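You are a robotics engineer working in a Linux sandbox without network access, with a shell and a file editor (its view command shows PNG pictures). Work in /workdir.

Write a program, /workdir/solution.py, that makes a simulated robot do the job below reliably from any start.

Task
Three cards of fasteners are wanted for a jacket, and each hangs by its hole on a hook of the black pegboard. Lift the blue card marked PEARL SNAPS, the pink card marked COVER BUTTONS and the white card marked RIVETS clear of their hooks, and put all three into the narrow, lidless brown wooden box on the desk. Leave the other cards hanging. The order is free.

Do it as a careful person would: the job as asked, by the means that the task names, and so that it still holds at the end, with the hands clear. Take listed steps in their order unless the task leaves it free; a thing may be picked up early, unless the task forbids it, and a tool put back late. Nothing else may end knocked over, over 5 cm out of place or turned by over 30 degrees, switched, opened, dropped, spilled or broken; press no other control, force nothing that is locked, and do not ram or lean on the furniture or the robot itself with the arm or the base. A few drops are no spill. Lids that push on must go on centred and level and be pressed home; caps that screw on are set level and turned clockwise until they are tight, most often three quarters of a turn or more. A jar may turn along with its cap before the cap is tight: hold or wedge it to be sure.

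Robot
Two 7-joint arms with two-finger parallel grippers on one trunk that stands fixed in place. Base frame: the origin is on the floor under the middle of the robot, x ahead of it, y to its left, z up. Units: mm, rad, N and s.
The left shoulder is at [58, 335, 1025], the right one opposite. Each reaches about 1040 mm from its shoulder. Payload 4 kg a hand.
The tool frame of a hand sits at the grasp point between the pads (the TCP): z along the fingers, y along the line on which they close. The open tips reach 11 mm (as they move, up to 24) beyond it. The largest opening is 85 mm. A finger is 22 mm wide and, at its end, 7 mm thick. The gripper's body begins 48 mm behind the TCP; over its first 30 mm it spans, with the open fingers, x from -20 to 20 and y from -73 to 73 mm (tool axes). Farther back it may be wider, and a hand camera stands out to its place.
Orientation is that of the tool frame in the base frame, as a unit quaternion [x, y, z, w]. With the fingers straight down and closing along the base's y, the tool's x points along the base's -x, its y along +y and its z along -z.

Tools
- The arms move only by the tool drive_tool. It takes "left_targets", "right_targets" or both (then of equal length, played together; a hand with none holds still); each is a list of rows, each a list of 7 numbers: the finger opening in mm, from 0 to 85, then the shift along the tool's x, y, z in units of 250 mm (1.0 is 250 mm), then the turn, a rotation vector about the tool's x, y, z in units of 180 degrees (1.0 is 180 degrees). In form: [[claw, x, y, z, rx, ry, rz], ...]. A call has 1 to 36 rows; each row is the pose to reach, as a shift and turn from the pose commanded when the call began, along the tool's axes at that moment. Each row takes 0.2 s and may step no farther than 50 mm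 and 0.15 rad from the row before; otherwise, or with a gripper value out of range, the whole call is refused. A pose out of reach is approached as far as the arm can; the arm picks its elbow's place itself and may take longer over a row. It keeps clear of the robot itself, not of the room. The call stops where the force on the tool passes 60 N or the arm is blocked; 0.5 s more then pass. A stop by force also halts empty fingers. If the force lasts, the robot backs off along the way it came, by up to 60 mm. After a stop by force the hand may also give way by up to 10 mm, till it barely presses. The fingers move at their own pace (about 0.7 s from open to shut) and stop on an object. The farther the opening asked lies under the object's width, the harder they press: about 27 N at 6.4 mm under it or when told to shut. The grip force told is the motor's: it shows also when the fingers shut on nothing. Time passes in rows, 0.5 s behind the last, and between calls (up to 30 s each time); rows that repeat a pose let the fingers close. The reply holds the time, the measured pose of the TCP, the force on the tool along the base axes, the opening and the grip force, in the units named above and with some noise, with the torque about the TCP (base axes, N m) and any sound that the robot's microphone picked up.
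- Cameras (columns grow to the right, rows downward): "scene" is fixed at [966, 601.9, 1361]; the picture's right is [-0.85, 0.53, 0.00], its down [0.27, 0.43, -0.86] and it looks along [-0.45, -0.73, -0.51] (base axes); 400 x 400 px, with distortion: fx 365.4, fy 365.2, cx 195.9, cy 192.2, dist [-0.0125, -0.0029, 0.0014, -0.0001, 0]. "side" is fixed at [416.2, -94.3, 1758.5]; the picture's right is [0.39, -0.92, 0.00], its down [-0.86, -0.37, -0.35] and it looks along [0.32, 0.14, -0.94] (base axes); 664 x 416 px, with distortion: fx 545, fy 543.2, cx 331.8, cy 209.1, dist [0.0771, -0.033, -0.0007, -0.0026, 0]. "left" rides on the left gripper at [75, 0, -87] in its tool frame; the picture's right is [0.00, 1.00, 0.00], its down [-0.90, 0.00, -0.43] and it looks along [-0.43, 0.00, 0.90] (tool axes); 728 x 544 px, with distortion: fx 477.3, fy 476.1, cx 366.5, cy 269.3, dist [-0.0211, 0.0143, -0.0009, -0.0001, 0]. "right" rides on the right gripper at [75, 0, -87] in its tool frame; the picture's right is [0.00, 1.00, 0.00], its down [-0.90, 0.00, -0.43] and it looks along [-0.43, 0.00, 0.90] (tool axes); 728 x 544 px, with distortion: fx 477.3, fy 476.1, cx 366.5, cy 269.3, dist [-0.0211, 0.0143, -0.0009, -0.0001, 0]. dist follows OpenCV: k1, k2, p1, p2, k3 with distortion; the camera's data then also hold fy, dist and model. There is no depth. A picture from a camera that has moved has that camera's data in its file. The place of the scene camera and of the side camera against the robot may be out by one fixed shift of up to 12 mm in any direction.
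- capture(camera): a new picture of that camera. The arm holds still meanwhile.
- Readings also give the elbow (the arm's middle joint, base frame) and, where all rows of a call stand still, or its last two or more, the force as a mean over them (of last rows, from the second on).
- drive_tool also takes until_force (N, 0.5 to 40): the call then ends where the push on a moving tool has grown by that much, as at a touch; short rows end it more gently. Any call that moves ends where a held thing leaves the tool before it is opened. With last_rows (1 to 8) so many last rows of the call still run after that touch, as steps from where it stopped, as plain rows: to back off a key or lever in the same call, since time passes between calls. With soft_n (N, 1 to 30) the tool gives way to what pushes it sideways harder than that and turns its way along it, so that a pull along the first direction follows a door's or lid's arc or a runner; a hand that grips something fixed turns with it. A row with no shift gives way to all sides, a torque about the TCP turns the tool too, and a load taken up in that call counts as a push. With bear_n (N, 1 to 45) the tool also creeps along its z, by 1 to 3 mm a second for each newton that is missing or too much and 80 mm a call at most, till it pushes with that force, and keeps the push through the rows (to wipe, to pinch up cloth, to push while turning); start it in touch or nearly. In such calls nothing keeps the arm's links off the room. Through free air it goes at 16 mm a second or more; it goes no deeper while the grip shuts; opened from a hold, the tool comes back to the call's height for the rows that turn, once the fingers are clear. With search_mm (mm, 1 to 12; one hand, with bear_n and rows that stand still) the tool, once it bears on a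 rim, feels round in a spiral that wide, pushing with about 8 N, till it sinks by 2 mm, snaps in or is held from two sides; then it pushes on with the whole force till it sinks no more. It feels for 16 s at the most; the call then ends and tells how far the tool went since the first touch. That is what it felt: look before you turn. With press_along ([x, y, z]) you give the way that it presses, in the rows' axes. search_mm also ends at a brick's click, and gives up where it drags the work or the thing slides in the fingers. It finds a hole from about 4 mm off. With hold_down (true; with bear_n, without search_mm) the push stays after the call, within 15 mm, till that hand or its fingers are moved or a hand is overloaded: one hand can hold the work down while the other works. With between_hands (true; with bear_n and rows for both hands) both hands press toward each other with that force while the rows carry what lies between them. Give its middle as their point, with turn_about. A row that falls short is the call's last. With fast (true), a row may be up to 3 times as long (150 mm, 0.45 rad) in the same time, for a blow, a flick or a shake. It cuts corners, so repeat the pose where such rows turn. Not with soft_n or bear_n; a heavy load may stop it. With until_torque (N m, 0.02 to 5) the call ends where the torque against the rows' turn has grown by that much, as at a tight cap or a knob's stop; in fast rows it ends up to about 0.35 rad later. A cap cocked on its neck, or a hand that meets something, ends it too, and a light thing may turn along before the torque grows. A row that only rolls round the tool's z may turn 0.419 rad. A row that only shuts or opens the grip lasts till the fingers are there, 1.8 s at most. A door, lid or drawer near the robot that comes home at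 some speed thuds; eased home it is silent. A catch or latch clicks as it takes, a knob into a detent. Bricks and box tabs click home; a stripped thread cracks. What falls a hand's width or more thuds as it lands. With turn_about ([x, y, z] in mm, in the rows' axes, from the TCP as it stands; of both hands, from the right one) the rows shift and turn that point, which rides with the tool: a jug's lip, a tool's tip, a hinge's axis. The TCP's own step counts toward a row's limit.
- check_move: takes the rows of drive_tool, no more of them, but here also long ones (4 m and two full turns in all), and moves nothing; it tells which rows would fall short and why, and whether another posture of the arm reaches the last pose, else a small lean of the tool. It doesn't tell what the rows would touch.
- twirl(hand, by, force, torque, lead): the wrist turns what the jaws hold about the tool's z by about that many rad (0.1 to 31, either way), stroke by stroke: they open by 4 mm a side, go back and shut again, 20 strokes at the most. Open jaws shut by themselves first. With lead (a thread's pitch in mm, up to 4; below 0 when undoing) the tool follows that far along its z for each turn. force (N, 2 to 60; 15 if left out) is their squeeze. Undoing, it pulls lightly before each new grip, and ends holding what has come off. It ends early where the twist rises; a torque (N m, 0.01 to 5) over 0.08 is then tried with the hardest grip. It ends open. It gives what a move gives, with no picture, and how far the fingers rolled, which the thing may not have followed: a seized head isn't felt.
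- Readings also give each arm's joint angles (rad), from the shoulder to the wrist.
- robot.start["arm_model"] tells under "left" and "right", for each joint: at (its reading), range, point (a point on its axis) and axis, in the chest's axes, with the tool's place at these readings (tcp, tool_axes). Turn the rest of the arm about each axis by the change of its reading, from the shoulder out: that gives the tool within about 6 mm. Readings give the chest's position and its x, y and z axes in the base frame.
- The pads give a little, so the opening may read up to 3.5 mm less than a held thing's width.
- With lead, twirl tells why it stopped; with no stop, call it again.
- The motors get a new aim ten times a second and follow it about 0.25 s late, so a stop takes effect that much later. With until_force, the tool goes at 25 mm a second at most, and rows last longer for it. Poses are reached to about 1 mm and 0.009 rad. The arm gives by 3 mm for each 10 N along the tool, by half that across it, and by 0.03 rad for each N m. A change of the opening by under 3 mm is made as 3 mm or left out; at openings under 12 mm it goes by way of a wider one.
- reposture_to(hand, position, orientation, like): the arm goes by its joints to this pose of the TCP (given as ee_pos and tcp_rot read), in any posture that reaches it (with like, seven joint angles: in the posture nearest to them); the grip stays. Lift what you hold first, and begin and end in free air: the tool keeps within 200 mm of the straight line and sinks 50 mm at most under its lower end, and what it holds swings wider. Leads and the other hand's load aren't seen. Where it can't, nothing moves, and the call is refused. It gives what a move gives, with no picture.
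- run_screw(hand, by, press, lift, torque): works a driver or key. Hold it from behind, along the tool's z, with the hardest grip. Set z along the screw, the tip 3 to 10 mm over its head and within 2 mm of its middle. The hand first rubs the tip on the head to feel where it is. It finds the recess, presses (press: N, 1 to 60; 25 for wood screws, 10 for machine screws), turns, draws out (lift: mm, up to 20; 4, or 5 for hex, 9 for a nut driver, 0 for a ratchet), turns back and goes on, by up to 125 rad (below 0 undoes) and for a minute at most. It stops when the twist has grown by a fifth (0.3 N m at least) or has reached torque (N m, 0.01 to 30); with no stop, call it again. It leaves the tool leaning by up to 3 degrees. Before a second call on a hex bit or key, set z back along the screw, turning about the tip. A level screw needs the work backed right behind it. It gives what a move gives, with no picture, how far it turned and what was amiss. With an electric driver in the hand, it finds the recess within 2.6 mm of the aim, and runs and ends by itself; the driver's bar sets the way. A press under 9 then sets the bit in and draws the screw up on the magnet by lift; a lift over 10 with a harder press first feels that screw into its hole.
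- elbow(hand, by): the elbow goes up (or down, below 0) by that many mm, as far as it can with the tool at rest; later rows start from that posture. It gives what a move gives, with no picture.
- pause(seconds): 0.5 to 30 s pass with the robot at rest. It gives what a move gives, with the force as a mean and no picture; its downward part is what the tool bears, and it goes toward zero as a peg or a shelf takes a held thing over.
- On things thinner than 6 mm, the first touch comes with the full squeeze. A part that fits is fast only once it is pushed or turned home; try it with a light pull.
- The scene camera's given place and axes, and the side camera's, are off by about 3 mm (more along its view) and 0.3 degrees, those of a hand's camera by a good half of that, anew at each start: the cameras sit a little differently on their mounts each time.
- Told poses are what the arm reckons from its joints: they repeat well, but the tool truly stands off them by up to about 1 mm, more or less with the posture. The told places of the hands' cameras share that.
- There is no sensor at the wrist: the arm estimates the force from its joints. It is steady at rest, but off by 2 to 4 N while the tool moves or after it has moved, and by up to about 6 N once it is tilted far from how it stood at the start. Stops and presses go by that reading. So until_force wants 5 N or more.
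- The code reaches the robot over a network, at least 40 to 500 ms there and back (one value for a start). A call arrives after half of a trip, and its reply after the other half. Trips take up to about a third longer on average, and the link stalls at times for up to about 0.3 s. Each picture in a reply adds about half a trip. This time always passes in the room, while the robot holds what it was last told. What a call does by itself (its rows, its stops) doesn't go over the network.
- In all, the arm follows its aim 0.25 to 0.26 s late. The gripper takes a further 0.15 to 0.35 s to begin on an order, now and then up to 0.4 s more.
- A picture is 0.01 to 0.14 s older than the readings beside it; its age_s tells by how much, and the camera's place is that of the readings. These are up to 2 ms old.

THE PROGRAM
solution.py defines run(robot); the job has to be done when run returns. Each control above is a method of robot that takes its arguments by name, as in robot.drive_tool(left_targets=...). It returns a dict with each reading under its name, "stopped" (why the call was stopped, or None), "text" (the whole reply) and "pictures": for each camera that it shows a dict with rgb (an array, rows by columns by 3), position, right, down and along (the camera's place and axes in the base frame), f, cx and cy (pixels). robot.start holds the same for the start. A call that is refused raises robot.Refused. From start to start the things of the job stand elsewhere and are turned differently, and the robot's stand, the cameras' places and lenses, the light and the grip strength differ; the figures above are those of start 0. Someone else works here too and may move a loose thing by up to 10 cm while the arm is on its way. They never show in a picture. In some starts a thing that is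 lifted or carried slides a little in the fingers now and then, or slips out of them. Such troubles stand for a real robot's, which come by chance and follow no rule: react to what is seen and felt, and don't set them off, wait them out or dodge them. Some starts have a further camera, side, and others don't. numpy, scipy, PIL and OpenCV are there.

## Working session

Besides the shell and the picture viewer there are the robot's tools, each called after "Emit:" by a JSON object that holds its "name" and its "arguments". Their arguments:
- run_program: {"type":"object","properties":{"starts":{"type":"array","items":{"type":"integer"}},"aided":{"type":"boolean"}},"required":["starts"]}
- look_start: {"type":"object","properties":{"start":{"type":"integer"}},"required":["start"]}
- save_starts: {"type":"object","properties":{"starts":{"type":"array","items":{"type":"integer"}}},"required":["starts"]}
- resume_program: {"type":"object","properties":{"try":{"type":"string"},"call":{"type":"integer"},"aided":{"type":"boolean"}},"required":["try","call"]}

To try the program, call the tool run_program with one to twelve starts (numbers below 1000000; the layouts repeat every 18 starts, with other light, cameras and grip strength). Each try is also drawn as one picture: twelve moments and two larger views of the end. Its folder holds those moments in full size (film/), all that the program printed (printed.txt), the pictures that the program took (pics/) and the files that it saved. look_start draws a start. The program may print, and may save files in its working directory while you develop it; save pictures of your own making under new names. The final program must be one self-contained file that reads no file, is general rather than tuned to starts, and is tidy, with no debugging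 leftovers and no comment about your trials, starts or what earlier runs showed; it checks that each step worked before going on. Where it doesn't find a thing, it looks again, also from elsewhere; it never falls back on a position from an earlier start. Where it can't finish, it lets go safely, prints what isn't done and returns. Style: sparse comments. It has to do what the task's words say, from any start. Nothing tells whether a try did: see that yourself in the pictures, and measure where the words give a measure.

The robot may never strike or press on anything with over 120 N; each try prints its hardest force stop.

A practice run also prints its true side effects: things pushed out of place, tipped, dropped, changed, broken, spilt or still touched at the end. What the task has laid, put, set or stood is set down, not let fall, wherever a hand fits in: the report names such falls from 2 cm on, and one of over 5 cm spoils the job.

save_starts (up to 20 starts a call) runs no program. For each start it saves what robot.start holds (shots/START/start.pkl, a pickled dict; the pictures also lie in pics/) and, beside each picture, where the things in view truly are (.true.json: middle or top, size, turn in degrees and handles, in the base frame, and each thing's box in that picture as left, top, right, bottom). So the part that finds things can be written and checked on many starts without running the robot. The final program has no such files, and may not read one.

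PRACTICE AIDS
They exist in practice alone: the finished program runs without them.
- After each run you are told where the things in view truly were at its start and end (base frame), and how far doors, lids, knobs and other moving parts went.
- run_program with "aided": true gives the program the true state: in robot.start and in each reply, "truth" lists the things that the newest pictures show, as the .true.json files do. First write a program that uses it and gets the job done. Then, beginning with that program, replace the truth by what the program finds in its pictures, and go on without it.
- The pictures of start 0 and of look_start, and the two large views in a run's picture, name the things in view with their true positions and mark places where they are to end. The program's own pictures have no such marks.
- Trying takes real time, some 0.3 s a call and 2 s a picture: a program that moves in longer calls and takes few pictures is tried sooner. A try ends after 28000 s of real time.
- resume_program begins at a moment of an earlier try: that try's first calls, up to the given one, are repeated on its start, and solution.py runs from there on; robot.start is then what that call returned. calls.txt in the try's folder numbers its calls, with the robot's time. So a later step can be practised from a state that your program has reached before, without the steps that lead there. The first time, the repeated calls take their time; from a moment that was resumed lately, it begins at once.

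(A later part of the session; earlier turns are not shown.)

```bash
cd /workdir && cat src/f_job.py
```

```text
# ---------------------------------------------------------------- taking a card

GRIP_BELOW = 24.0       # a card is pinched at its right edge, this far below its middle
GRIP_DEPTH = 25.0
PITCH_DEG = 32.0
REGRIP_GAP = 20.0


def slanted(R, slant_deg):
    """Tool axes that point down and to the left into a board with axes R, and that way's level part."""
    right, _, out = R.T
    slant, pitch = math.radians(slant_deg), math.radians(PITCH_DEG)
    way = -right * math.cos(slant) - out * math.sin(slant)
    return axes(way * math.cos(pitch) - UP * math.sin(pitch), -UP), way


class Pinch:
    """One finger slips behind a card's edge; the closing fingers then swing the card round on its hook."""

    def __init__(self, board, card, slant_deg):
        out = board.R[:, 2]
        depth = board.to_local(card.p)[2]
        rim = card.to_world([CARD[0], -GRIP_BELOW, -0.8])

        def opened(deg, overlap, behind):
            R, way = slanted(board.R, deg)
            front = R[:, 1] * np.sign(R[:, 1] @ out)
            return Pose(rim + front * (42.5 - behind) + way * overlap - R[:, 2] * tip_reach(85), R)

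        overlap = np.clip((board.to_local(rim)[2] - 15.7) / math.sin(math.radians(slant_deg)), 10, 20)
        self.approach = [opened(slant_deg + 8, -25, 6), opened(slant_deg + 6, 5, 6), opened(slant_deg, overlap, 2)]
        self.standoff = self.approach[0].shifted(board.R @ [-30, 10, 75])

        R, self.way = slanted(board.R, slant_deg - 3)
        self.depth = max(depth + 2, CARD[0] * abs(self.way @ out) + 5)
        swung = Pose(card.p + out * (self.depth - depth), axes(np.cross(UP, self.way), -self.way))
        self.shut = Pose(swung.to_world([CARD[0] - GRIP_DEPTH, -GRIP_BELOW, 0]) - R[:, 2] * tip_reach(3), R)
        self.held = self.shut.inverse() @ swung

    def closing(self, rows):
        parts = np.linspace(0, 1, rows + 1)[1:]
        return [self.approach[-1].blend(self.shut, t) for t in parts], list(85 - 76 * parts)

    def room(self, blocks):
        path, gaps = self.closing(5)
        return min(clearance(carried(hand_balls(gap), pose), blocks)
                   for pose, gap in zip(self.approach + path, [85] * 3 + gaps))


def regrips(card):
    """Pinches on a loose card, the handiest first: the tool's pose, and the card's pose in the tool frame."""
    flips = [np.eye(3)] + [turn(axis, 180) for axis in np.eye(3)]
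    for deg, depth, along, side in itertools.product((32, 15, 48, 64, 80), (20, 14), (0, 25, 45, 52, -25, -45), (1, -1)):
        way = turn(UP, side * deg) @ [-1, 0, 0]
        tip = np.array([CARD[0] - depth, side * along, 0])
        if np.any(np.abs(tip - 35 * way) > CARD):
            grip = Pose(tip - way * tip_reach(3), axes(way, np.cross(UP, way)))
            yield from ((Pose(card.p + 3 * UP, card.R @ flip) @ grip, grip.inverse()) for flip in flips)


# ---------------------------------------------------------------- laying a card

@dataclass
class Laying:
    """The card goes in on a long edge, its foot by one wall, and is left to lean on the other."""

    way: int
    side: int
    lean_deg: float
    tilt_deg: float
    along: float

    def card(self, box, level):
        ahead, wall = self.way * box.R[:, 0], self.side * box.R[:, 1]
        R = turn(np.cross(UP, wall), self.lean_deg) @ turn(wall, self.tilt_deg) @ axes(np.cross(UP, ahead), UP)
        foot = (CARD * [[-1, -1, 0], [-1, 1, 0]]) @ R.T
        height = WALL - BOX[2] + level - foot[:, 2].min()
        return Pose(box.p + ahead * self.along + UP * height - wall * (28 + (foot @ wall).min()), R)

    def poses(self, box, level, held):
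        """The tool's poses over the box and in it."""
        down = self.card(box, level) @ held.inverse()
        return down.shifted(UP * (90 - level) + 10 * self.side * box.R[:, 1]), down


LAYINGS = [Laying(*way) for way in itertools.product((1, -1), (1, -1), (20, 26, 32), (0, -7, 7, -14, 14), (0, -12, 12))]


def box_walls(box):
    x, y, z = BOX
    return [block(box, s * np.array(a), s * np.array(b)) for s in (-1, 1)
            for a, b in (([-x, y - WALL, -z], [x, y, z]), ([x - WALL, -y, -z], [x, y, z]))]


# ---------------------------------------------------------------- the job

class Job:
    def __init__(self, robot):
        self.robot = robot
        self.hand, self.watcher = Arm(robot, "right"), Arm(robot, "left")
        self.board = None       # x to the right, y up, z out; its origin level with the top row of hooks
        self.boxes = []         # the poses in which the box has stood
        self.watched = None     # the watcher's view when the box was last measured
        self.tint = None        # of the box's inside at that time
        self.false_alarms = 0   # how often in a row the box, measured again, had not moved
        self.places = {}        # where each wanted card was last seen hanging
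        self.laid = []
        self.lean = None        # the way that the cards in the box lean
        self.standing = []      # what stands on the desk, as measured for a fallen card
        for arm in (self.hand, self.watcher):
            if arm.side in robot.start["pictures"] and arm.gap > 84.5:
                arm.mount_errors.append(mount_error(robot.start["pictures"][arm.side], arm.pose))

    @property
    def box(self):
        return self.boxes[-1]

    def look(self, arm):
        reply = self.robot.capture(camera=arm.side)
        note_truth(self, reply)  # DEBUG
        picture = reply["pictures"][arm.side]
        if arm.gap > 84.5 and len(arm.mount_errors) < 3:
            arm.mount_errors.append(mount_error(picture, arm.pose))
        error = np.median(arm.mount_errors or [np.zeros(3)], axis=0)
        return View(picture, arm.pose.R @ error).hide(self.hand.body()).hide(self.watcher.body())

    def held_card(self):
        """Balls that cover the card in the fingers, if there is one."""
        return np.empty((0, 4)) if self.hand.held is None else card_cover(self.hand.pose @ self.hand.held)

    def fixtures(self, depth=48.0):
        """The pegboard with cards this far out, its hooks and the trays over them."""
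        reaches = [(-2000, 1000, depth), (-5, 6, HOOK_LENGTH + 1), (-ROW_PITCH - 5, -ROW_PITCH + 6, HOOK_LENGTH + 1),
                   (46, 225, 85)]
        return [block(self.board, [-2000, low, -500], [2000, high, out]) for low, high, out in reaches]

    def surroundings(self):
        return self.fixtures() + self.standing + [block(self.watcher.pose, [-60, -75, -330], [105, 75, 15])]

    def ways(self, goal):
        """What the hand must avoid on its way to goal, and places that it may go by."""
        hand, out = self.hand, self.board.R[:, 2]
        desk = block(Pose(np.zeros(3), np.eye(3)), [-2000, -2000, 0], [2000, 2000, DESK_HEIGHT + 2 * BOX[2]])
        middle = (hand.aim.p + goal.p) / 2
        near, far = hand.shoulder + [220, 0, 125], hand.shoulder + [420, 235, 60]
        hubs = [[middle + 100 * out], [middle + 100 * UP], [middle + 170 * out + 80 * UP], [near], [far], [near, far]]
        return self.surroundings() + [desk], hubs

    def reaches(self, goal):
        return self.hand.route(goal, *self.ways(goal)) is not None

    def go(self, goal):
        if not self.hand.travel(goal, *self.ways(goal)):
            raise Trouble("the hand did not get where it should")

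    def look_from(self, pose):
        self.go(pose)
        return self.look(self.hand)

    # ---- finding things

    def survey(self):
        """Finds the pegboard with the watcher, draws the hand back from it, and finds the box."""
        watcher = self.watcher
        watcher.move(watcher.aim.shifted(UP * max(0.0, DESK_HEIGHT + 430 - watcher.aim.p[2])))
        for yaw, eye in itertools.product((-68, -40, -90, -10), ([480, 35, 265], [400, -100, 300])):
            eye = watcher.shoulder + eye
            if not watcher.travel(aiming(eye, eye + turn(UP, yaw) @ [1, 0, -0.93], UP), [], []):
                continue
            view = self.look(watcher)
            cards = find_cards(view)
            if len(cards) >= 3:
                break
        else:
            raise Trouble("the pegboard was not found")
        R = upright(np.median([card.R[:, 2] for card in cards], axis=0))
        top = max(cards, key=lambda card: card.p[2])
        depth = np.mean([(card.p - top.p) @ R[:, 2] for card in cards]) - 42
        self.board = Pose(top.p + R @ [0, HOLE_UP - 4, depth], R)
        self.places = {title_of(view, card, 0.3): card for card in cards}
        trace("survey", len(cards), list(self.places), self.board.p, R[:, 2])  # DEBUG

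        hand = self.hand
        short = 220 - self.board.to_local(hand.aim.p)[2]
        if not hand.move(hand.aim.shifted(R[:, 2] * max(0.0, short)), gap=85):
            raise Trouble("the hand could not back away from the pegboard")
        ray = view.eye.R[:, 2]
        ahead = Pose(view.eye.p + ray * (DESK_HEIGHT + BOX[2] - view.eye.p[2]) / ray[2], np.eye(3))
        box, score = find_box(view, ahead, 280)
        trace("box guess", box.p, score)  # DEBUG
        self.measure_box(box if score > 0.4 else ahead, likely=score > 0.4)

    def overhead(self, spot, rise):
        """Where the hand sees a spot on the desk from above, and past a held card."""
        out, back = self.board.R[:, 2], unit((self.hand.shoulder - spot) * [1, 1, 0])
        eye = spot + 120 * back + rise * UP
        eye += out * max(0.0, 190 - self.board.to_local(eye)[2])
        aside = np.cross(UP, back) * math.copysign(0 if self.hand.held is None else 120, np.cross(back, UP) @ out)
        return aiming(eye, spot + 50 * back + aside, -back)

    def look_down(self, spot, rise):
        """The watcher's view and the hand's of a spot on the desk."""
        self.go(self.overhead(spot, rise))
        post = aiming((self.watcher.aim @ HAND_CAMERA).p, spot + 70 * UP, UP)
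        if self.watcher.aim.apart(post)[1] > 0.12:
            self.watcher.travel(post, [], [])
        return [self.look(arm).hide(self.held_card()) for arm in (self.watcher, self.hand)]

    def measure_box(self, near, likely=True):
        """Looks for the box from above, at near if that is likely and then around it, till two looks agree."""
        looks = [(near, True)] * int(likely) + [(near.shifted(self.board.R[:, 0] * x), False) for x in (0, 180, -150)]
        for _ in range(9):
            if not looks:
                break
            guess, close = looks.pop(0)
            try:
                watched, view = self.look_down(guess.p, 360 if close else 480)
            except Trouble:
                continue
            box, score = find_box(view, guess, 130 if close else 240)
            trace("box", close, box.p, score, box_error(self, box))  # DEBUG
            agreed = close and box_moved(box, guess) < 25
            if agreed and score > 0.5:
                stood = self.boxes and box_moved(box, self.box) < 20 and box_unmoved(self.watched, watched, self.box)
                if not stood:
                    self.boxes.append(box)
                self.watched, self.tint = watched, tint_inside(view, self.box)
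                return
            if not agreed and score > 0.42:
                looks.insert(0, (box, True))
        raise Trouble("the wooden box was not found")

    def face(self, title):
        """Looks along the pegboard till the card is read; gives that view, the card and all cards in it."""
        known = [card.p for name, card in self.places.items() if name] or [self.board.to_world([0, -HOLE_UP, 40])]
        spots = [np.mean(known, axis=0) + self.board.R @ [HOOK_PITCH * i, -ROW_PITCH * row, 0]
                 for row in (0, 0.5) for i in (1, 0, 2.5, -1.5)]
        tried = 0
        while spots:
            own = title in self.places and tried < 2
            spot = self.places[title].p + self.board.R @ [-40 * tried, 0, 0] if own else spots.pop(0)
            tried += own
            try:
                view = self.look_from(aiming(spot + self.board.R @ [60, 10, 290], spot + 40 * UP, -UP))
            except Trouble:
                continue
            cards = find_cards(view)
            read = {title_of(view, card, 0.5): card for card in cards}
            trace("face", title, len(cards), list(read))  # DEBUG
            self.places.update(read)
            if title in read and abs((read[title].p - spot) @ self.board.R[:, 0]) < 70:
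                return view, read[title], cards
        raise Trouble("it was not found on the pegboard")

    def measure(self, title):
        """Measures the card and the board behind it from two sides; gives the card and its neighbours."""
        front, card, cards = self.face(title)
        others = [other for other in cards if other is not card]
        R = slanted(self.board.R, 58)[0] @ HAND_CAMERA.R
        slant = self.look_from(Pose(card.p - 235 * R[:, 2], R) @ HAND_CAMERA.inverse())
        card = fit_hanging([slant, front], card, (2, 1.5, 1, 0.5, 0.25))
        if min(support(view, card_outline, card, 0.25, 2)[0] for view in (front, slant)) < 0.75:
            raise Trouble("two looks at the card did not agree")
        plane = board_behind([front, slant], card, self.board.R)
        trace("card", card.p, rotvec(self.board.R.T @ card.R) * 57.3, plane and plane.to_local(card.p), plane and plane.R[:, 2], card_error(self, card, plane))  # DEBUG
        if plane is not None:
            self.board = Pose(plane.p + UP * (self.board.p[2] - plane.p[2]), plane.R)
        if abs(card.p[2] + HOLE_UP - self.board.p[2]) < 20:
            self.board.p[2] = card.p[2] + HOLE_UP
        return card, others

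    # ---- taking a card

    def plan_pinch(self, card, others):
        """The flattest slant that keeps the hand off the board and off the other cards."""
        blocks = self.fixtures(0.0)[::3] + [block(other, -CARD - 1, CARD + 1) for other in others]
        hook = self.board.to_local(card.p)[0]
        blocks += [block(self.board, [hook + x - 2, y - 3, 0], [hook + x + 2, y + 5, HOOK_LENGTH])
                   for x in (0, HOOK_PITCH) for y in (0, -ROW_PITCH)]
        pinches = [Pinch(self.board, card, deg) for deg in range(38, 58, 2)]
        rooms = [min(pinch.room(blocks), 5.5) for pinch in pinches]
        trace("pinch", 38 + 2 * np.argmax(rooms), np.array(rooms))  # DEBUG
        if max(rooms) < 0:
            raise Trouble("there is no room for the fingers beside it")
        return pinches[int(np.argmax(rooms))]

    def fetch(self, title):
        """Pinches the card and draws it off its hook; if that fails, leaves it hanging."""
        hand = self.hand
        hand.fingers(85)
        pinch = self.plan_pinch(*self.measure(title))
        self.go(pinch.standoff)
        if not (hand.move(pinch.approach[0], mm=20) and hand.move(*pinch.approach[1:], mm=8, rad=0.04)):
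            hand.move(pinch.approach[0], pinch.standoff, mm=10)
            raise Trouble("the fingers met something beside it")
        path, gaps = pinch.closing(18)
        if hand.play(path + path[-1:], gaps + gaps[-1:]) and hand.fingers(0) and hand.holds():
            out, start = self.board.R[:, 2], hand.aim
            free = start.shifted(out * (HOOK_LENGTH + 13 - pinch.depth) + 3.5 * UP)
            if hand.move(start.shifted(3 * out + 1.5 * UP), free, mm=4) and hand.holds():
                hand.held = pinch.held
                hand.move(free.shifted(self.board.R @ [-30, 0, 58]), mm=30)
                return
            hand.move(start, mm=4, until_force=10)
        hand.fingers(14)
        clear = hand.aim.shifted(-45 * pinch.way)
        hand.move(clear, clear.shifted(70 * self.board.R[:, 2]), mm=8)
        raise Trouble("it did not come off its hook")

    # ---- laying a card

    def level(self, laying):
        """How high over the box's floor the card's foot is let go."""
        crossing = self.lean is not None and laying.side * self.box.R[:, 1] @ self.lean < 0
        return 4 + 3.5 * len(self.laid) + 28 * crossing

    def poses(self, laying):
        return laying.poses(self.box, self.level(laying), self.hand.held)

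    def clutter(self):
        """Where other things may stand on the desk: beyond the box, as seen from the pegboard."""
        begin = self.board.to_local(self.box.p)[2] + np.abs(self.board.R[:, 2] @ self.box.R) @ BOX + 15
        return [block(self.board, [-2000, -2000, begin], [2000, DESK_HEIGHT + 140 - self.board.p[2], 2000])]

    def cost(self, laying):
        """Low for a steep, level card let go near the floor, with room for the hand and the joints."""
        hand, (above, down) = self.hand, self.poses(laying)
        slack, room = np.min(list(hand.rehearse([above, down], self.surroundings())), axis=0)
        balls = carried(hand_balls(12), down)
        inner, outer = clearance(balls, box_walls(self.box)), clearance(balls, self.clutter())
        if slack < 0.05 or room < 5 or inner < 3:
            return math.inf
        awkward = laying.lean_deg + 0.22 * laying.tilt_deg ** 2 + 0.4 * abs(laying.along) + 2 * self.level(laying)
        tight = 60 * max(0, 0.4 - slack) + max(0, 25 - room) + 2 * max(0, 7 - inner) + 0.5 * max(0, 10 - outer)
        return awkward + tight + 3 * hand.aim.apart(above)[1]

    def come_over_box(self, shunned=()):
        """Brings the card over the box in the best way that the arm can reach, and gives that way."""
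        costs = [self.cost(laying) + 30 * shunned.count(laying) for laying in LAYINGS]
        for i in np.argsort(costs)[:12]:
            above = self.poses(LAYINGS[i])[0]
            if math.isfinite(costs[i]) and self.reaches(above):
                trace("laying", LAYINGS[i], costs[i])  # DEBUG
                self.go(above)
                return LAYINGS[i]
        raise Trouble("the hand can't reach into the box")

    def box_stands(self, view):
        """Whether the watcher's view shows the box where it was, unless it has twice been wrong about that."""
        return self.false_alarms > 1 or box_unmoved(self.watched, view.hide(self.held_card()), self.box)

    def watch(self):
        """The watcher sees how the card sits in the fingers, and whether the box still stands where it did."""
        hand = self.hand
        hand.check_hold()
        view = self.look(self.watcher)
        card = hand.pose @ hand.held
        if abs(card.R[:, 2] @ unit(card.p - view.eye.p)) > 0.35:
            held = fit_held(view, hand.pose, hand.held)
            trace("held", held and held.p, held and rotvec(hand.held.R.T @ held.R) * 57.3, held_error(self, held))  # DEBUG
            hand.held = held or hand.held
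        return self.box_stands(view)

    def lower(self, laying):
        """Lowers the card and lets it go; if it is stopped short or the box has moved, lifts it again."""
        hand, (above, down) = self.hand, self.poses(laying)
        hand.move(above, down.blend(above, 0.12), down, mm=5, until_force=8)
        if not hand.holds() or hand.pose.p[2] - down.p[2] > 12 or not self.box_stands(self.look(self.watcher)):
            hand.move(above, mm=12)
            hand.check_hold()
            return False
        self.lean = laying.side * self.box.R[:, 1]
        self.let_go()
        return True

    def let_go(self):
        hand = self.hand
        upward = (hand.aim @ hand.held).R[:, 0]
        hand.held = None
        hand.fingers(12)
        hand.move(hand.aim.shifted(35 * upward), mm=4)
        hand.move(hand.aim.shifted(25 * upward + 60 * UP), mm=25)

    def lay(self):
        """Shows the card to the watcher and lays it in the box, which is measured again if in doubt."""
        out = max(0.0, 190 - self.board.to_local(self.box.p)[2])
        shown = Pose(self.box.p + self.board.R @ [10, 235, out], slanted(self.board.R, 45)[0])
        if self.reaches(shown):
            self.go(shown)
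        self.false_alarms = 0
        stands, shunned = self.watch(), []
        for _ in range(5):
            if not stands:
                before = self.box
                self.measure_box(before)
                self.false_alarms += 1
                if box_moved(before, self.box) > 10:
                    self.false_alarms, shunned = 0, []
            laying = self.come_over_box(shunned)
            stands = self.watch()
            if stands:
                if self.lower(laying):
                    return
                shunned.append(laying)
                stands = False
        raise Trouble("it did not go into the box")

    def set_down(self):
        """Gives a card up where the box stands or stood, which is clear of other things."""
        for box in self.boxes[::-1]:
            self.boxes.append(box)
            try:
                laying = self.come_over_box()
            except Trouble:
                continue
            self.hand.move(self.poses(laying)[1], mm=5, until_force=8)
            self.let_go()
            return
        raise Trouble("there is no place to set the card down")

    # ---- picking up a fallen card

    def find_fallen(self, title):
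        """Looks down from three places, and then from higher up; gives the card's pose, or None, and the desk."""
        x, y, _ = self.board.to_local(self.box.p)
        for rise in (340, 450):
            poses = [self.overhead(self.board.to_world([x + aside, y, out]), rise)
                     for aside, out in ((0, 130), (-130, 220), (0, 330))]
            views = [self.look_from(pose) for pose in poses if self.reaches(pose)]
            if len(views) > 1:
                desk = Desk(views, self.board, self.box)
                card, score = desk.find_card(WANTED[title])
                trace("fallen", len(views), score, card and self.board.to_local(card.p), card and card.R[:, 2], fallen_error(self, card))  # DEBUG
                if score > 0.4:
                    return card, desk
        return None, None

    def can_follow(self, path, blocks):
        found = self.hand.rehearse(steps(path[0], path, 25, 0.3), blocks)
        return all(slack > 0.08 and room > 3 for slack, room in found) and self.reaches(path[0])

    def can_lay(self, held):
        self.hand.held = held
        possible = any(math.isfinite(self.cost(laying)) for laying in LAYINGS[::3])
        self.hand.held = None
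        return possible

    def plan_regrip(self, card, blocks):
        """The way in to the roomiest pinch on a loose card and the card's pose in the tool frame, or None."""
        balls = hand_balls(REGRIP_GAP)
        rooms = [(min(clearance(carried(balls, tool), blocks), 6), tool, held) for tool, held in regrips(card)]
        for room, tool, held in sorted(rooms, key=lambda option: -option[0]):
            back = tool.shifted(-45 * tool.R[:, 2])
            path = [back.shifted(UP * max(20, DESK_HEIGHT + 200 - back.p[2])), back, tool]
            if room > 3 and self.can_follow(path, blocks) and self.can_lay(held):
                return path, held
        return None

    def plan_slide(self, card, desk, blocks):
        """The tool's way over and onto a flat card, and with it to a place at the desk's edge that allows a pinch."""
        x, y, z = desk.top.to_local(card.p)
        away = unit((card.p - self.hand.shoulder) * [1, 1, 0])
        tools = [axes(turn(UP, yaw) @ away * lean - UP, turn(UP, roll) @ away) for lean in (0.3, 0.6)
                 for yaw in (0, -40, 40) for roll in (180, 135, 225, 90, 270, 0)]

        def room(track):
            return min(4, *(clearance(card_balls(pose), blocks[1:]) for pose in steps(card, track, 10, 1)[1:]))

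        tracks = []
        for end in sorted(desk.y[::10], key=lambda end: abs(end - y)):
            ways = [via + [(desk.edge - 12, end)] for via in ([], [(x, end)], [(x - 60, y), (x - 60, end)])]
            tracks.append(max(([Pose(desk.top.to_world([*at, z]), card.R) for at in [(x, y), *way]] for way in ways), key=room))
        for track in sorted(tracks, key=room, reverse=True):
            if room(track) < -20 or not self.plan_regrip(track[-1], blocks):
                continue
            for R in tools:
                path = [Pose(pose.p - 12 * desk.top.R[:, 0] + 14 * UP - R[:, 2] * tip_reach(0), R) for pose in track]
                path.insert(0, path[0].shifted(130 * UP))
                if self.can_follow(path, blocks):
                    trace("slide", room(track), [self.board.to_local(pose.p)[::2] for pose in track])  # DEBUG
                    return path
        raise Trouble("it has fallen where it can't be slid to the desk's edge")

    def slide(self, path):
        """Presses the shut finger tips lightly on the card and draws it along the desk."""
        hand, (above, over, *onward) = self.hand, path
        self.go(above)
        hand.fingers(0)
        if hand.move(over, mm=15, until_force=12) and not hand.move(over.shifted(-20 * UP), mm=2, until_force=6):
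            track = [hand.aim] * 3 + [hand.aim.shifted((pose.p - over.p) * [1, 1, 0]) for pose in onward]
            hand.move(*track, mm=10, bear_n=10, press_along=(-UP @ over.R).tolist())
        hand.move(hand.aim.shifted(15 * UP), hand.aim.shifted(140 * UP), mm=20)

    def retrieve(self, title):
        """Pinches a card that has fallen beside the box or onto it; one that lies flat is slid to the edge first."""
        hand = self.hand
        for _ in range(3):
            hand.fingers(85)
            card, desk = self.find_fallen(title)
            if card is None:
                return
            inside = self.box.to_local(card.p)
            if np.all(np.abs(inside) < BOX - 15):
                self.lean = -card.R[:, 2] * np.sign(card.R[2, 2])
                return
            flat = card.p[2] < DESK_HEIGHT + 12
            if flat:
                card = Pose(card.p + UP * (DESK_HEIGHT + CARD[2] - card.p[2]), axes(UP, card.R[:, 0]))
            self.standing = [desk.standing(card)]
            blocks = [desk.slab(), block(self.box, -BOX, BOX)] + self.surroundings()
            hand.fingers(REGRIP_GAP)
            plan = self.plan_regrip(card, blocks)
            trace("regrip", plan and plan[1].inverse().p, plan and plan[1].inverse().R[:, 2], desk.edge, self.board.to_local(self.standing[0][0].p)[2] - self.standing[0][1][1])  # DEBUG
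            if plan:
                return self.regrip(*plan)
            if not flat:
                break
            self.slide(self.plan_slide(card, desk, blocks))
        raise Trouble("it has fallen where it can't be picked up")

    def regrip(self, path, held):
        hand, (above, back, tool) = self.hand, path
        self.go(above)
        if hand.move(back, tool, mm=5, until_force=10) and hand.fingers(0) and hand.holds():
            hand.held = held
            hand.move(hand.aim.shifted(20 * UP), mm=5)
            hand.move(hand.aim.shifted(UP * (DESK_HEIGHT + 200 - hand.aim.p[2])), mm=25)
            return
        hand.fingers(REGRIP_GAP)
        hand.move(*([back] if hand.aim.apart(tool)[0] < 45 else []), above, mm=12)
        raise Trouble("it has fallen, and the fingers missed it")

    # ---- the whole

    def bring(self, title):
        """Takes one card to the box, from its hook or from where it has fallen, till it is seen lying there."""
        hand, tint, hanging, self.standing = self.hand, self.tint, True, []
        for attempt in range(6):
            try:
                if hand.held is None:
                    (self.fetch if hanging and attempt < 4 else self.retrieve)(title)
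                if hand.held is not None:
                    hanging = False
                    self.lay()
                hand.fingers(85)
                self.measure_box(self.box)
                trace("inside", title, tint, self.tint)  # DEBUG
                if np.linalg.norm(self.tint - tint) > 0.1:
                    self.laid.append(title)
                    return
                trouble = "it is not seen in the box or on the desk"
            except (Trouble, self.robot.Refused) as error:
                trace("bring trouble", error)  # DEBUG
                trouble = error
                if not hand.holds():
                    hand.held = None
        print(f"{title}: {trouble}")
        if hand.held is not None:
            self.set_down()

    def work(self):
        self.survey()
        for title in WANTED:
            self.bring(title)


def run(robot):
    job = Job(robot)
    try:
        job.work()
    except (Trouble, robot.Refused) as error:
        print(f"Stopped: {error}")
    missing = [title for title in WANTED if title not in job.laid]
    print(f"Not in the box: {', '.join(missing)}" if missing else "All three cards are in the box.")
```

```bash
cd /workdir && cat src/a_head.py src/b_robot.py
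```

```text
"""Takes three cards off a pegboard by their faces and lays them in a wooden box.

The right hand does the work. The left hand holds its camera over the desk and watches.
Units are mm and rad; names that end in _deg, and arguments of turn(), are degrees.
"""
import itertools
import math
from dataclasses import dataclass

import cv2
import numpy as np
from scipy.optimize import least_squares
from scipy.spatial.transform import Rotation

WANTED = {"PEARL SNAPS": "blue", "COVER BUTTONS": "pink", "RIVETS": "white"}

CARD = np.array([37.5, 65.0, 1.5])      # half sizes: across, up, through
HOLE_UP = 50.0                          # from a card's middle to the hook it hangs on
HOOK_LENGTH, HOOK_PITCH, ROW_PITCH = 60.0, 140.0, 160.0
BOX = np.array([95.0, 42.5, 33.5])      # half sizes
WALL = 8.0
DESK_HEIGHT = 760.0
UP = np.array([0.0, 0.0, 1.0])


class Trouble(Exception):
    """A step did not work."""


# ---------------------------------------------------------------- geometry

def unit(v):
    v = np.asarray(v, float)
    return v / np.linalg.norm(v)


def turn(axis, deg):
    return Rotation.from_rotvec(unit(axis) * math.radians(deg)).as_matrix()


def rotvec(R):
    return Rotation.from_matrix(R).as_rotvec()


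def axes(z, x_hint):
    z = unit(z)
    x = unit(x_hint - z * np.dot(x_hint, z))
    return np.column_stack([x, np.cross(z, x), z])


def wrap(a):
    return (a + math.pi) % (2 * math.pi) - math.pi


@dataclass
class Pose:
    p: np.ndarray
    R: np.ndarray

    def __matmul__(self, other):
        return Pose(self.p + self.R @ other.p, self.R @ other.R)

    def inverse(self):
        return Pose(-self.R.T @ self.p, self.R.T)

    def shifted(self, by):
        return Pose(self.p + by, self.R)

    def to_world(self, points):
        return np.asarray(points, float) @ self.R.T + self.p

    def to_local(self, points):
        return (np.asarray(points, float) - self.p) @ self.R

    def blend(self, other, t):
        part = Rotation.from_rotvec(rotvec(self.R.T @ other.R) * t).as_matrix()
        return Pose(self.p + (other.p - self.p) * t, self.R @ part)

    def apart(self, other):
        return np.linalg.norm(other.p - self.p), np.linalg.norm(rotvec(self.R.T @ other.R))


def steps(start, poses, mm, rad):
    out = []
    for pose in poses:
        far, angle = start.apart(pose)
        n = max(1, math.ceil(far / mm), math.ceil(angle / rad))
        out += [start.blend(pose, i / n) for i in range(1, n + 1)]
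        start = pose
    return out


HAND_CAMERA = Pose(np.array([75.0, 0.0, -87.0]), axes([-0.431, 0, 0.9025], np.array([0.0, 1, 0])))


def aiming(eye, target, top):
    """The tool pose that puts its camera at eye, facing target, with top upward in the picture."""
    along = unit(np.asarray(target, float) - eye)
    return Pose(np.asarray(eye, float), axes(along, np.cross(along, top))) @ HAND_CAMERA.inverse()


# ---------------------------------------------------------------- the robot

def tip_reach(gap):
    """How far the finger tips stand beyond the TCP at this opening."""
    return math.sqrt(57.5 ** 2 - (gap / 2 - 5.7) ** 2) - 32.9


def beads(a, b, radius, step=8.0):
    a, b = np.array(a, float), np.array(b, float)
    n = int(np.linalg.norm(b - a) / step) + 2
    return np.column_stack([np.linspace(a, b, n), np.full(n, radius)])


def hand_balls(gap):
    """The gripper, its camera and the wrist as balls (x, y, z, radius) in the tool frame."""
    h, tip, t = gap / 2, tip_reach(gap), gap / 85
    knuckle = (55.5 + 6.6 * math.sin(t * math.pi / 2), -64 - 24 * t)
    parts = [beads([0, -20, -72], [0, 20, -72], 20), beads([0, 0, -118], [0, 0, -310], 39, 16),
             beads([81, 0, -99], [81, 0, -100], 21), beads([40, 0, -122], [70, 0, -105], 7)]
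    for s in (-1, 1):
        for x in (-7.5, 7.5):
            joint, outer = [x, s * (h + 25), tip - 50], [x, s * knuckle[0], knuckle[1]]
            parts += [beads([x, s * (h + 3.5), tip - 3.5], [x, s * (h + 3.5), tip - 34], 3.6, 6),
                      beads([x, s * (h + 8.5), tip - 10], [x, s * (h + 8.5), tip - 34], 3.6, 6),
                      beads([x, s * (h + 7.5), tip - 41], joint, 7, 6), beads(joint, outer, 7, 6),
                      beads(outer, [x, s * 31, -86], 8),
                      beads([1.75 * x, s * (h + 7.5), tip - 44], [1.75 * x, s * 13, -77], 6.5)]
        parts += [beads([-43, 7 * s, -90], [-43, 7 * s, -110], 15),
                  beads([58 + 10 * s, -35, -151], [58 + 10 * s, 35, -151], 15, 14)]
    return np.vstack(parts)


def card_balls(pose):
    corners = CARD * [[-1, -1, 0], [1, -1, 0], [1, 1, 0], [-1, 1, 0]]
    return carried(np.vstack([beads(corners[i - 1], corners[i], 1.5, 12) for i in range(4)]), pose)


def card_cover(pose):
    strips = [beads([x, -CARD[1], 0], [x, CARD[1], 0], 7) for x in np.linspace(-CARD[0], CARD[0], 9)]
    return carried(np.vstack(strips), pose)


def carried(balls, pose):
    return np.column_stack([pose.to_world(balls[:, :3]), balls[:, 3]])


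def block(frame, corner, opposite):
    a, b = np.array(corner, float), np.array(opposite, float)
    return Pose(frame.to_world((a + b) / 2), frame.R), np.abs(b - a) / 2


def clearance(balls, blocks):
    least = 500.0
    for pose, half in blocks:
        d = np.abs(pose.to_local(balls[:, :3])) - half
        far = np.linalg.norm(np.maximum(d, 0), axis=1) + np.minimum(d.max(axis=1), 0)
        least = min(least, (far - balls[:, 3]).min())
    return least


class Arm:
    """One arm: its readings, its postures and its moves."""

    SWIVEL = 0.25   # the elbow's lean from straight up, outward

    def __init__(self, robot, side):
        self.robot, self.side = robot, side
        start = robot.start
        model = start["arm_model"][side]
        points = np.array(model["point"]) + start["chest position"]
        self.shoulder = np.array([points[0][0], points[0][1], points[1][2]])
        self.upper = np.linalg.norm(points[3] - points[1])
        self.fore = np.linalg.norm(points[5] - points[3])
        self.wrist = np.linalg.norm(np.array(model["tcp"]) - model["point"][5])
        self.limits = np.array(model["range"])
        self.mirror = 1 if side == "left" else -1
        self.held = None        # a pinched card's pose in the tool frame
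        self.mount_errors = []
        self.read(start)
        self.aim, self.opening = self.pose, min(85.0, self.gap)

    def read(self, reply):
        def value(name):
            return np.array(reply[f"{self.side}_{name}"], float)
        self.pose = Pose(value("ee_pos"), Rotation.from_quat(value("tcp_rot")).as_matrix())
        self.gap, self.grip = float(value("finger_gap")), float(value("finger_force"))
        self.joints, self.elbow = value("joint angles"), value("elbow")
        self.force = value("ft_force")  # DEBUG

    def posture(self, pose, swivel):
        """Joint angles, elbow and wrist for a tool pose, or None out of reach."""
        wrist = pose.p - self.wrist * pose.R[:, 2]
        far = np.linalg.norm(wrist - self.shoulder)
        if not self.upper - self.fore + 5 < far < self.upper + self.fore - 5:
            return None
        ring = axes(wrist - self.shoulder, UP)
        along = (self.upper ** 2 - self.fore ** 2 + far ** 2) / (2 * far)
        out = math.sqrt(self.upper ** 2 - along ** 2)
        arm = ring @ [out * math.cos(swivel), -self.mirror * out * math.sin(swivel), along]
        elbow, R, angles = self.shoulder + arm, np.eye(3), []
        for link in (arm, wrist - elbow, pose.R[:, 2]):
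            x, y, z = R.T @ unit(link)
            pair = [math.atan2(y, x), math.acos(min(1.0, max(-1.0, z)))]
            if not angles and x < 0:
                pair = [wrap(pair[0] + math.pi), -pair[1]]
            R = R @ Rotation.from_euler("ZY", pair).as_matrix()
            angles += pair
        x, y, _ = -R.T @ pose.R[:, 0]
        m = self.mirror
        return np.array(angles + [math.atan2(y, x)]) * [-m, 1, m, 1, m, 1, m], elbow, wrist

    def swivel(self):
        ring = axes(self.pose.p - self.wrist * self.pose.R[:, 2] - self.shoulder, UP)
        x, y, _ = (self.elbow - self.shoulder) @ ring
        return math.atan2(-self.mirror * y, x)

    def slack(self, joints):
        """How far the joints are from their ends, and the elbow and the wrist from straight."""
        room = np.minimum(joints - self.limits[:, 0], self.limits[:, 1] - joints)
        return min(room.min(), joints[3] - 0.3, joints[5] - 0.1)

    def rehearse(self, path, blocks, joints=None):
        """The joint slack and the clearance at each pose of a path."""
        hand = hand_balls(self.opening)
        if self.held is not None:
            hand = np.vstack([hand, card_balls(self.held)])
        for pose in path:
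            found = self.posture(pose, self.SWIVEL)
            if found is None:
                yield -1.0, -100.0
                continue
            angles, elbow, wrist = found
            if joints is not None:
                angles[[4, 6]] = (joints + wrap(angles - joints))[[4, 6]]
            joints = angles
            balls = [carried(hand, pose), beads(self.shoulder, elbow, 60, 50), beads(elbow, wrist, 55, 50)]
            yield self.slack(joints), clearance(np.vstack(balls), blocks)

    def rows(self, path, gaps):
        back = self.aim.inverse()
        moves = [back @ pose for pose in path]
        return [[float(gap), *map(float, m.p / 250), *map(float, rotvec(m.R) / math.pi)]
                for m, gap in zip(moves, gaps)]

    def play(self, path, gaps, **options):
        """Drives through the rows; False if the arm was stopped or fell short."""
        while path:
            n = 1
            while n < min(36, len(path)) and self.aim.apart(path[n])[1] < 2.8:
                n += 1
            reply = self.robot.drive_tool(**{f"{self.side}_targets": self.rows(path[:n], gaps[:n])}, **options)
            self.read(reply)
            self.aim, self.opening = path[n - 1], gaps[n - 1]
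            far, angle = self.pose.apart(self.aim)
            trace(self.side, reply["t"], self.pose.p, "off %.1f %.3f" % (far, angle), self.joints, "sw %.2f" % self.swivel(), self.force, self.gap, self.grip, reply["stopped"] or "")  # DEBUG
            if reply["stopped"] or "out of reach" in reply["text"] or far > 8 or angle > 0.08:
                trace(reply["text"].splitlines()[-1])  # DEBUG
                self.aim = self.pose
                return False
            path, gaps = path[n:], gaps[n:]
        return True

    def move(self, *poses, mm=40.0, rad=0.13, gap=None, **options):
        path = steps(self.aim, poses, mm, rad)
        return self.play(path, [self.opening if gap is None else gap] * len(path), **options)

    def fingers(self, gap):
        return self.move(self.aim, gap=gap)

    def routes(self, goal, hubs):
        """Paths to goal: straight or by way of hubs, with the tool rolled either way round."""
        start = self.aim
        quat = Rotation.from_matrix(start.R.T @ goal.R).as_quat()
        roll = math.degrees(wrap(2 * math.atan2(quat[2], quat[3])))
        ways = [([], 0, 1)] + [(via, *span) for via in hubs for span in ((0, 1), (0.3, 1), (0, 0.7))]
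        for spin in (roll, roll - math.copysign(360, roll)):
            tilted = Pose(start.p, goal.R @ turn(UP, -spin))
            for via, begin, end in ways:
                corners = np.array([start.p, *via, goal.p])
                legs = np.cumsum([0.0, *(np.linalg.norm(np.diff(corners, axis=0), axis=1) + 1e-3)])
                angle = math.hypot(math.radians(spin), start.apart(tilted)[1]) / (end - begin)
                path = []
                for t in np.linspace(0, 1, math.ceil(max(legs[-1] / 45, angle / 0.135)) + 1)[1:]:
                    s = min(1.0, max(0.0, (t - begin) / (end - begin)))
                    p = np.array([np.interp(t * legs[-1], legs, c) for c in corners.T])
                    path.append(Pose(p, start.blend(tilted, s).R @ turn(UP, spin * s)))
                yield steps(start, path, 48, 0.145)

    def route(self, goal, blocks, hubs):
        """The shortest path to goal that the joints allow and that keeps clear of blocks."""
        (slack0, room0), = self.rehearse([self.aim], blocks)
        (slack1, room1), = self.rehearse([goal], blocks)
        if slack1 < 0.02 or room1 < 4:
            return None
        need_slack = min(0.15, slack0 - 0.05, slack1 - 0.05)
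        for path in sorted(self.routes(goal, hubs), key=len):
            for pose, (slack, room) in zip(path, self.rehearse(path, blocks, self.joints)):
                need_room = min(30, room0 - 3 + 0.1 * pose.apart(self.aim)[0], room1 - 3 + 0.1 * pose.apart(goal)[0])
                if slack < need_slack or room < need_room:
                    break
            else:
                return path
        return None

    def travel(self, goal, blocks, hubs):
        """Goes to goal in short legs, and after each raises the elbow if it has swung outward."""
        path = self.route(goal, blocks, hubs)
        if path is None:
            return False
        for leg in np.array_split(path, math.ceil(len(path) / 8)):
            if not self.play(list(leg), [self.opening] * len(leg)):
                return False
            if blocks and self.swivel() > self.SWIVEL:
                self.read(self.robot.elbow(hand=self.side, by=100))
                trace("elbow", self.side, self.swivel(), self.pose.apart(self.aim))  # DEBUG
        far, angle = self.pose.apart(goal)
        if far > 2 or angle > 0.02:
            self.aim = self.pose
            return self.move(goal)
        return True

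    def holds(self):
        return 1.2 < self.gap < 7 and self.grip > 8

    def check_hold(self):
        if not self.holds():
            raise Trouble("it slipped out of the fingers")

    def body(self):
        """The hand and the forearm as balls, where they are now."""
        wrist = self.pose.p - self.wrist * self.pose.R[:, 2]
        return np.vstack([carried(hand_balls(min(85.0, self.gap)), self.pose), beads(self.elbow, wrist, 55, 25)])
```

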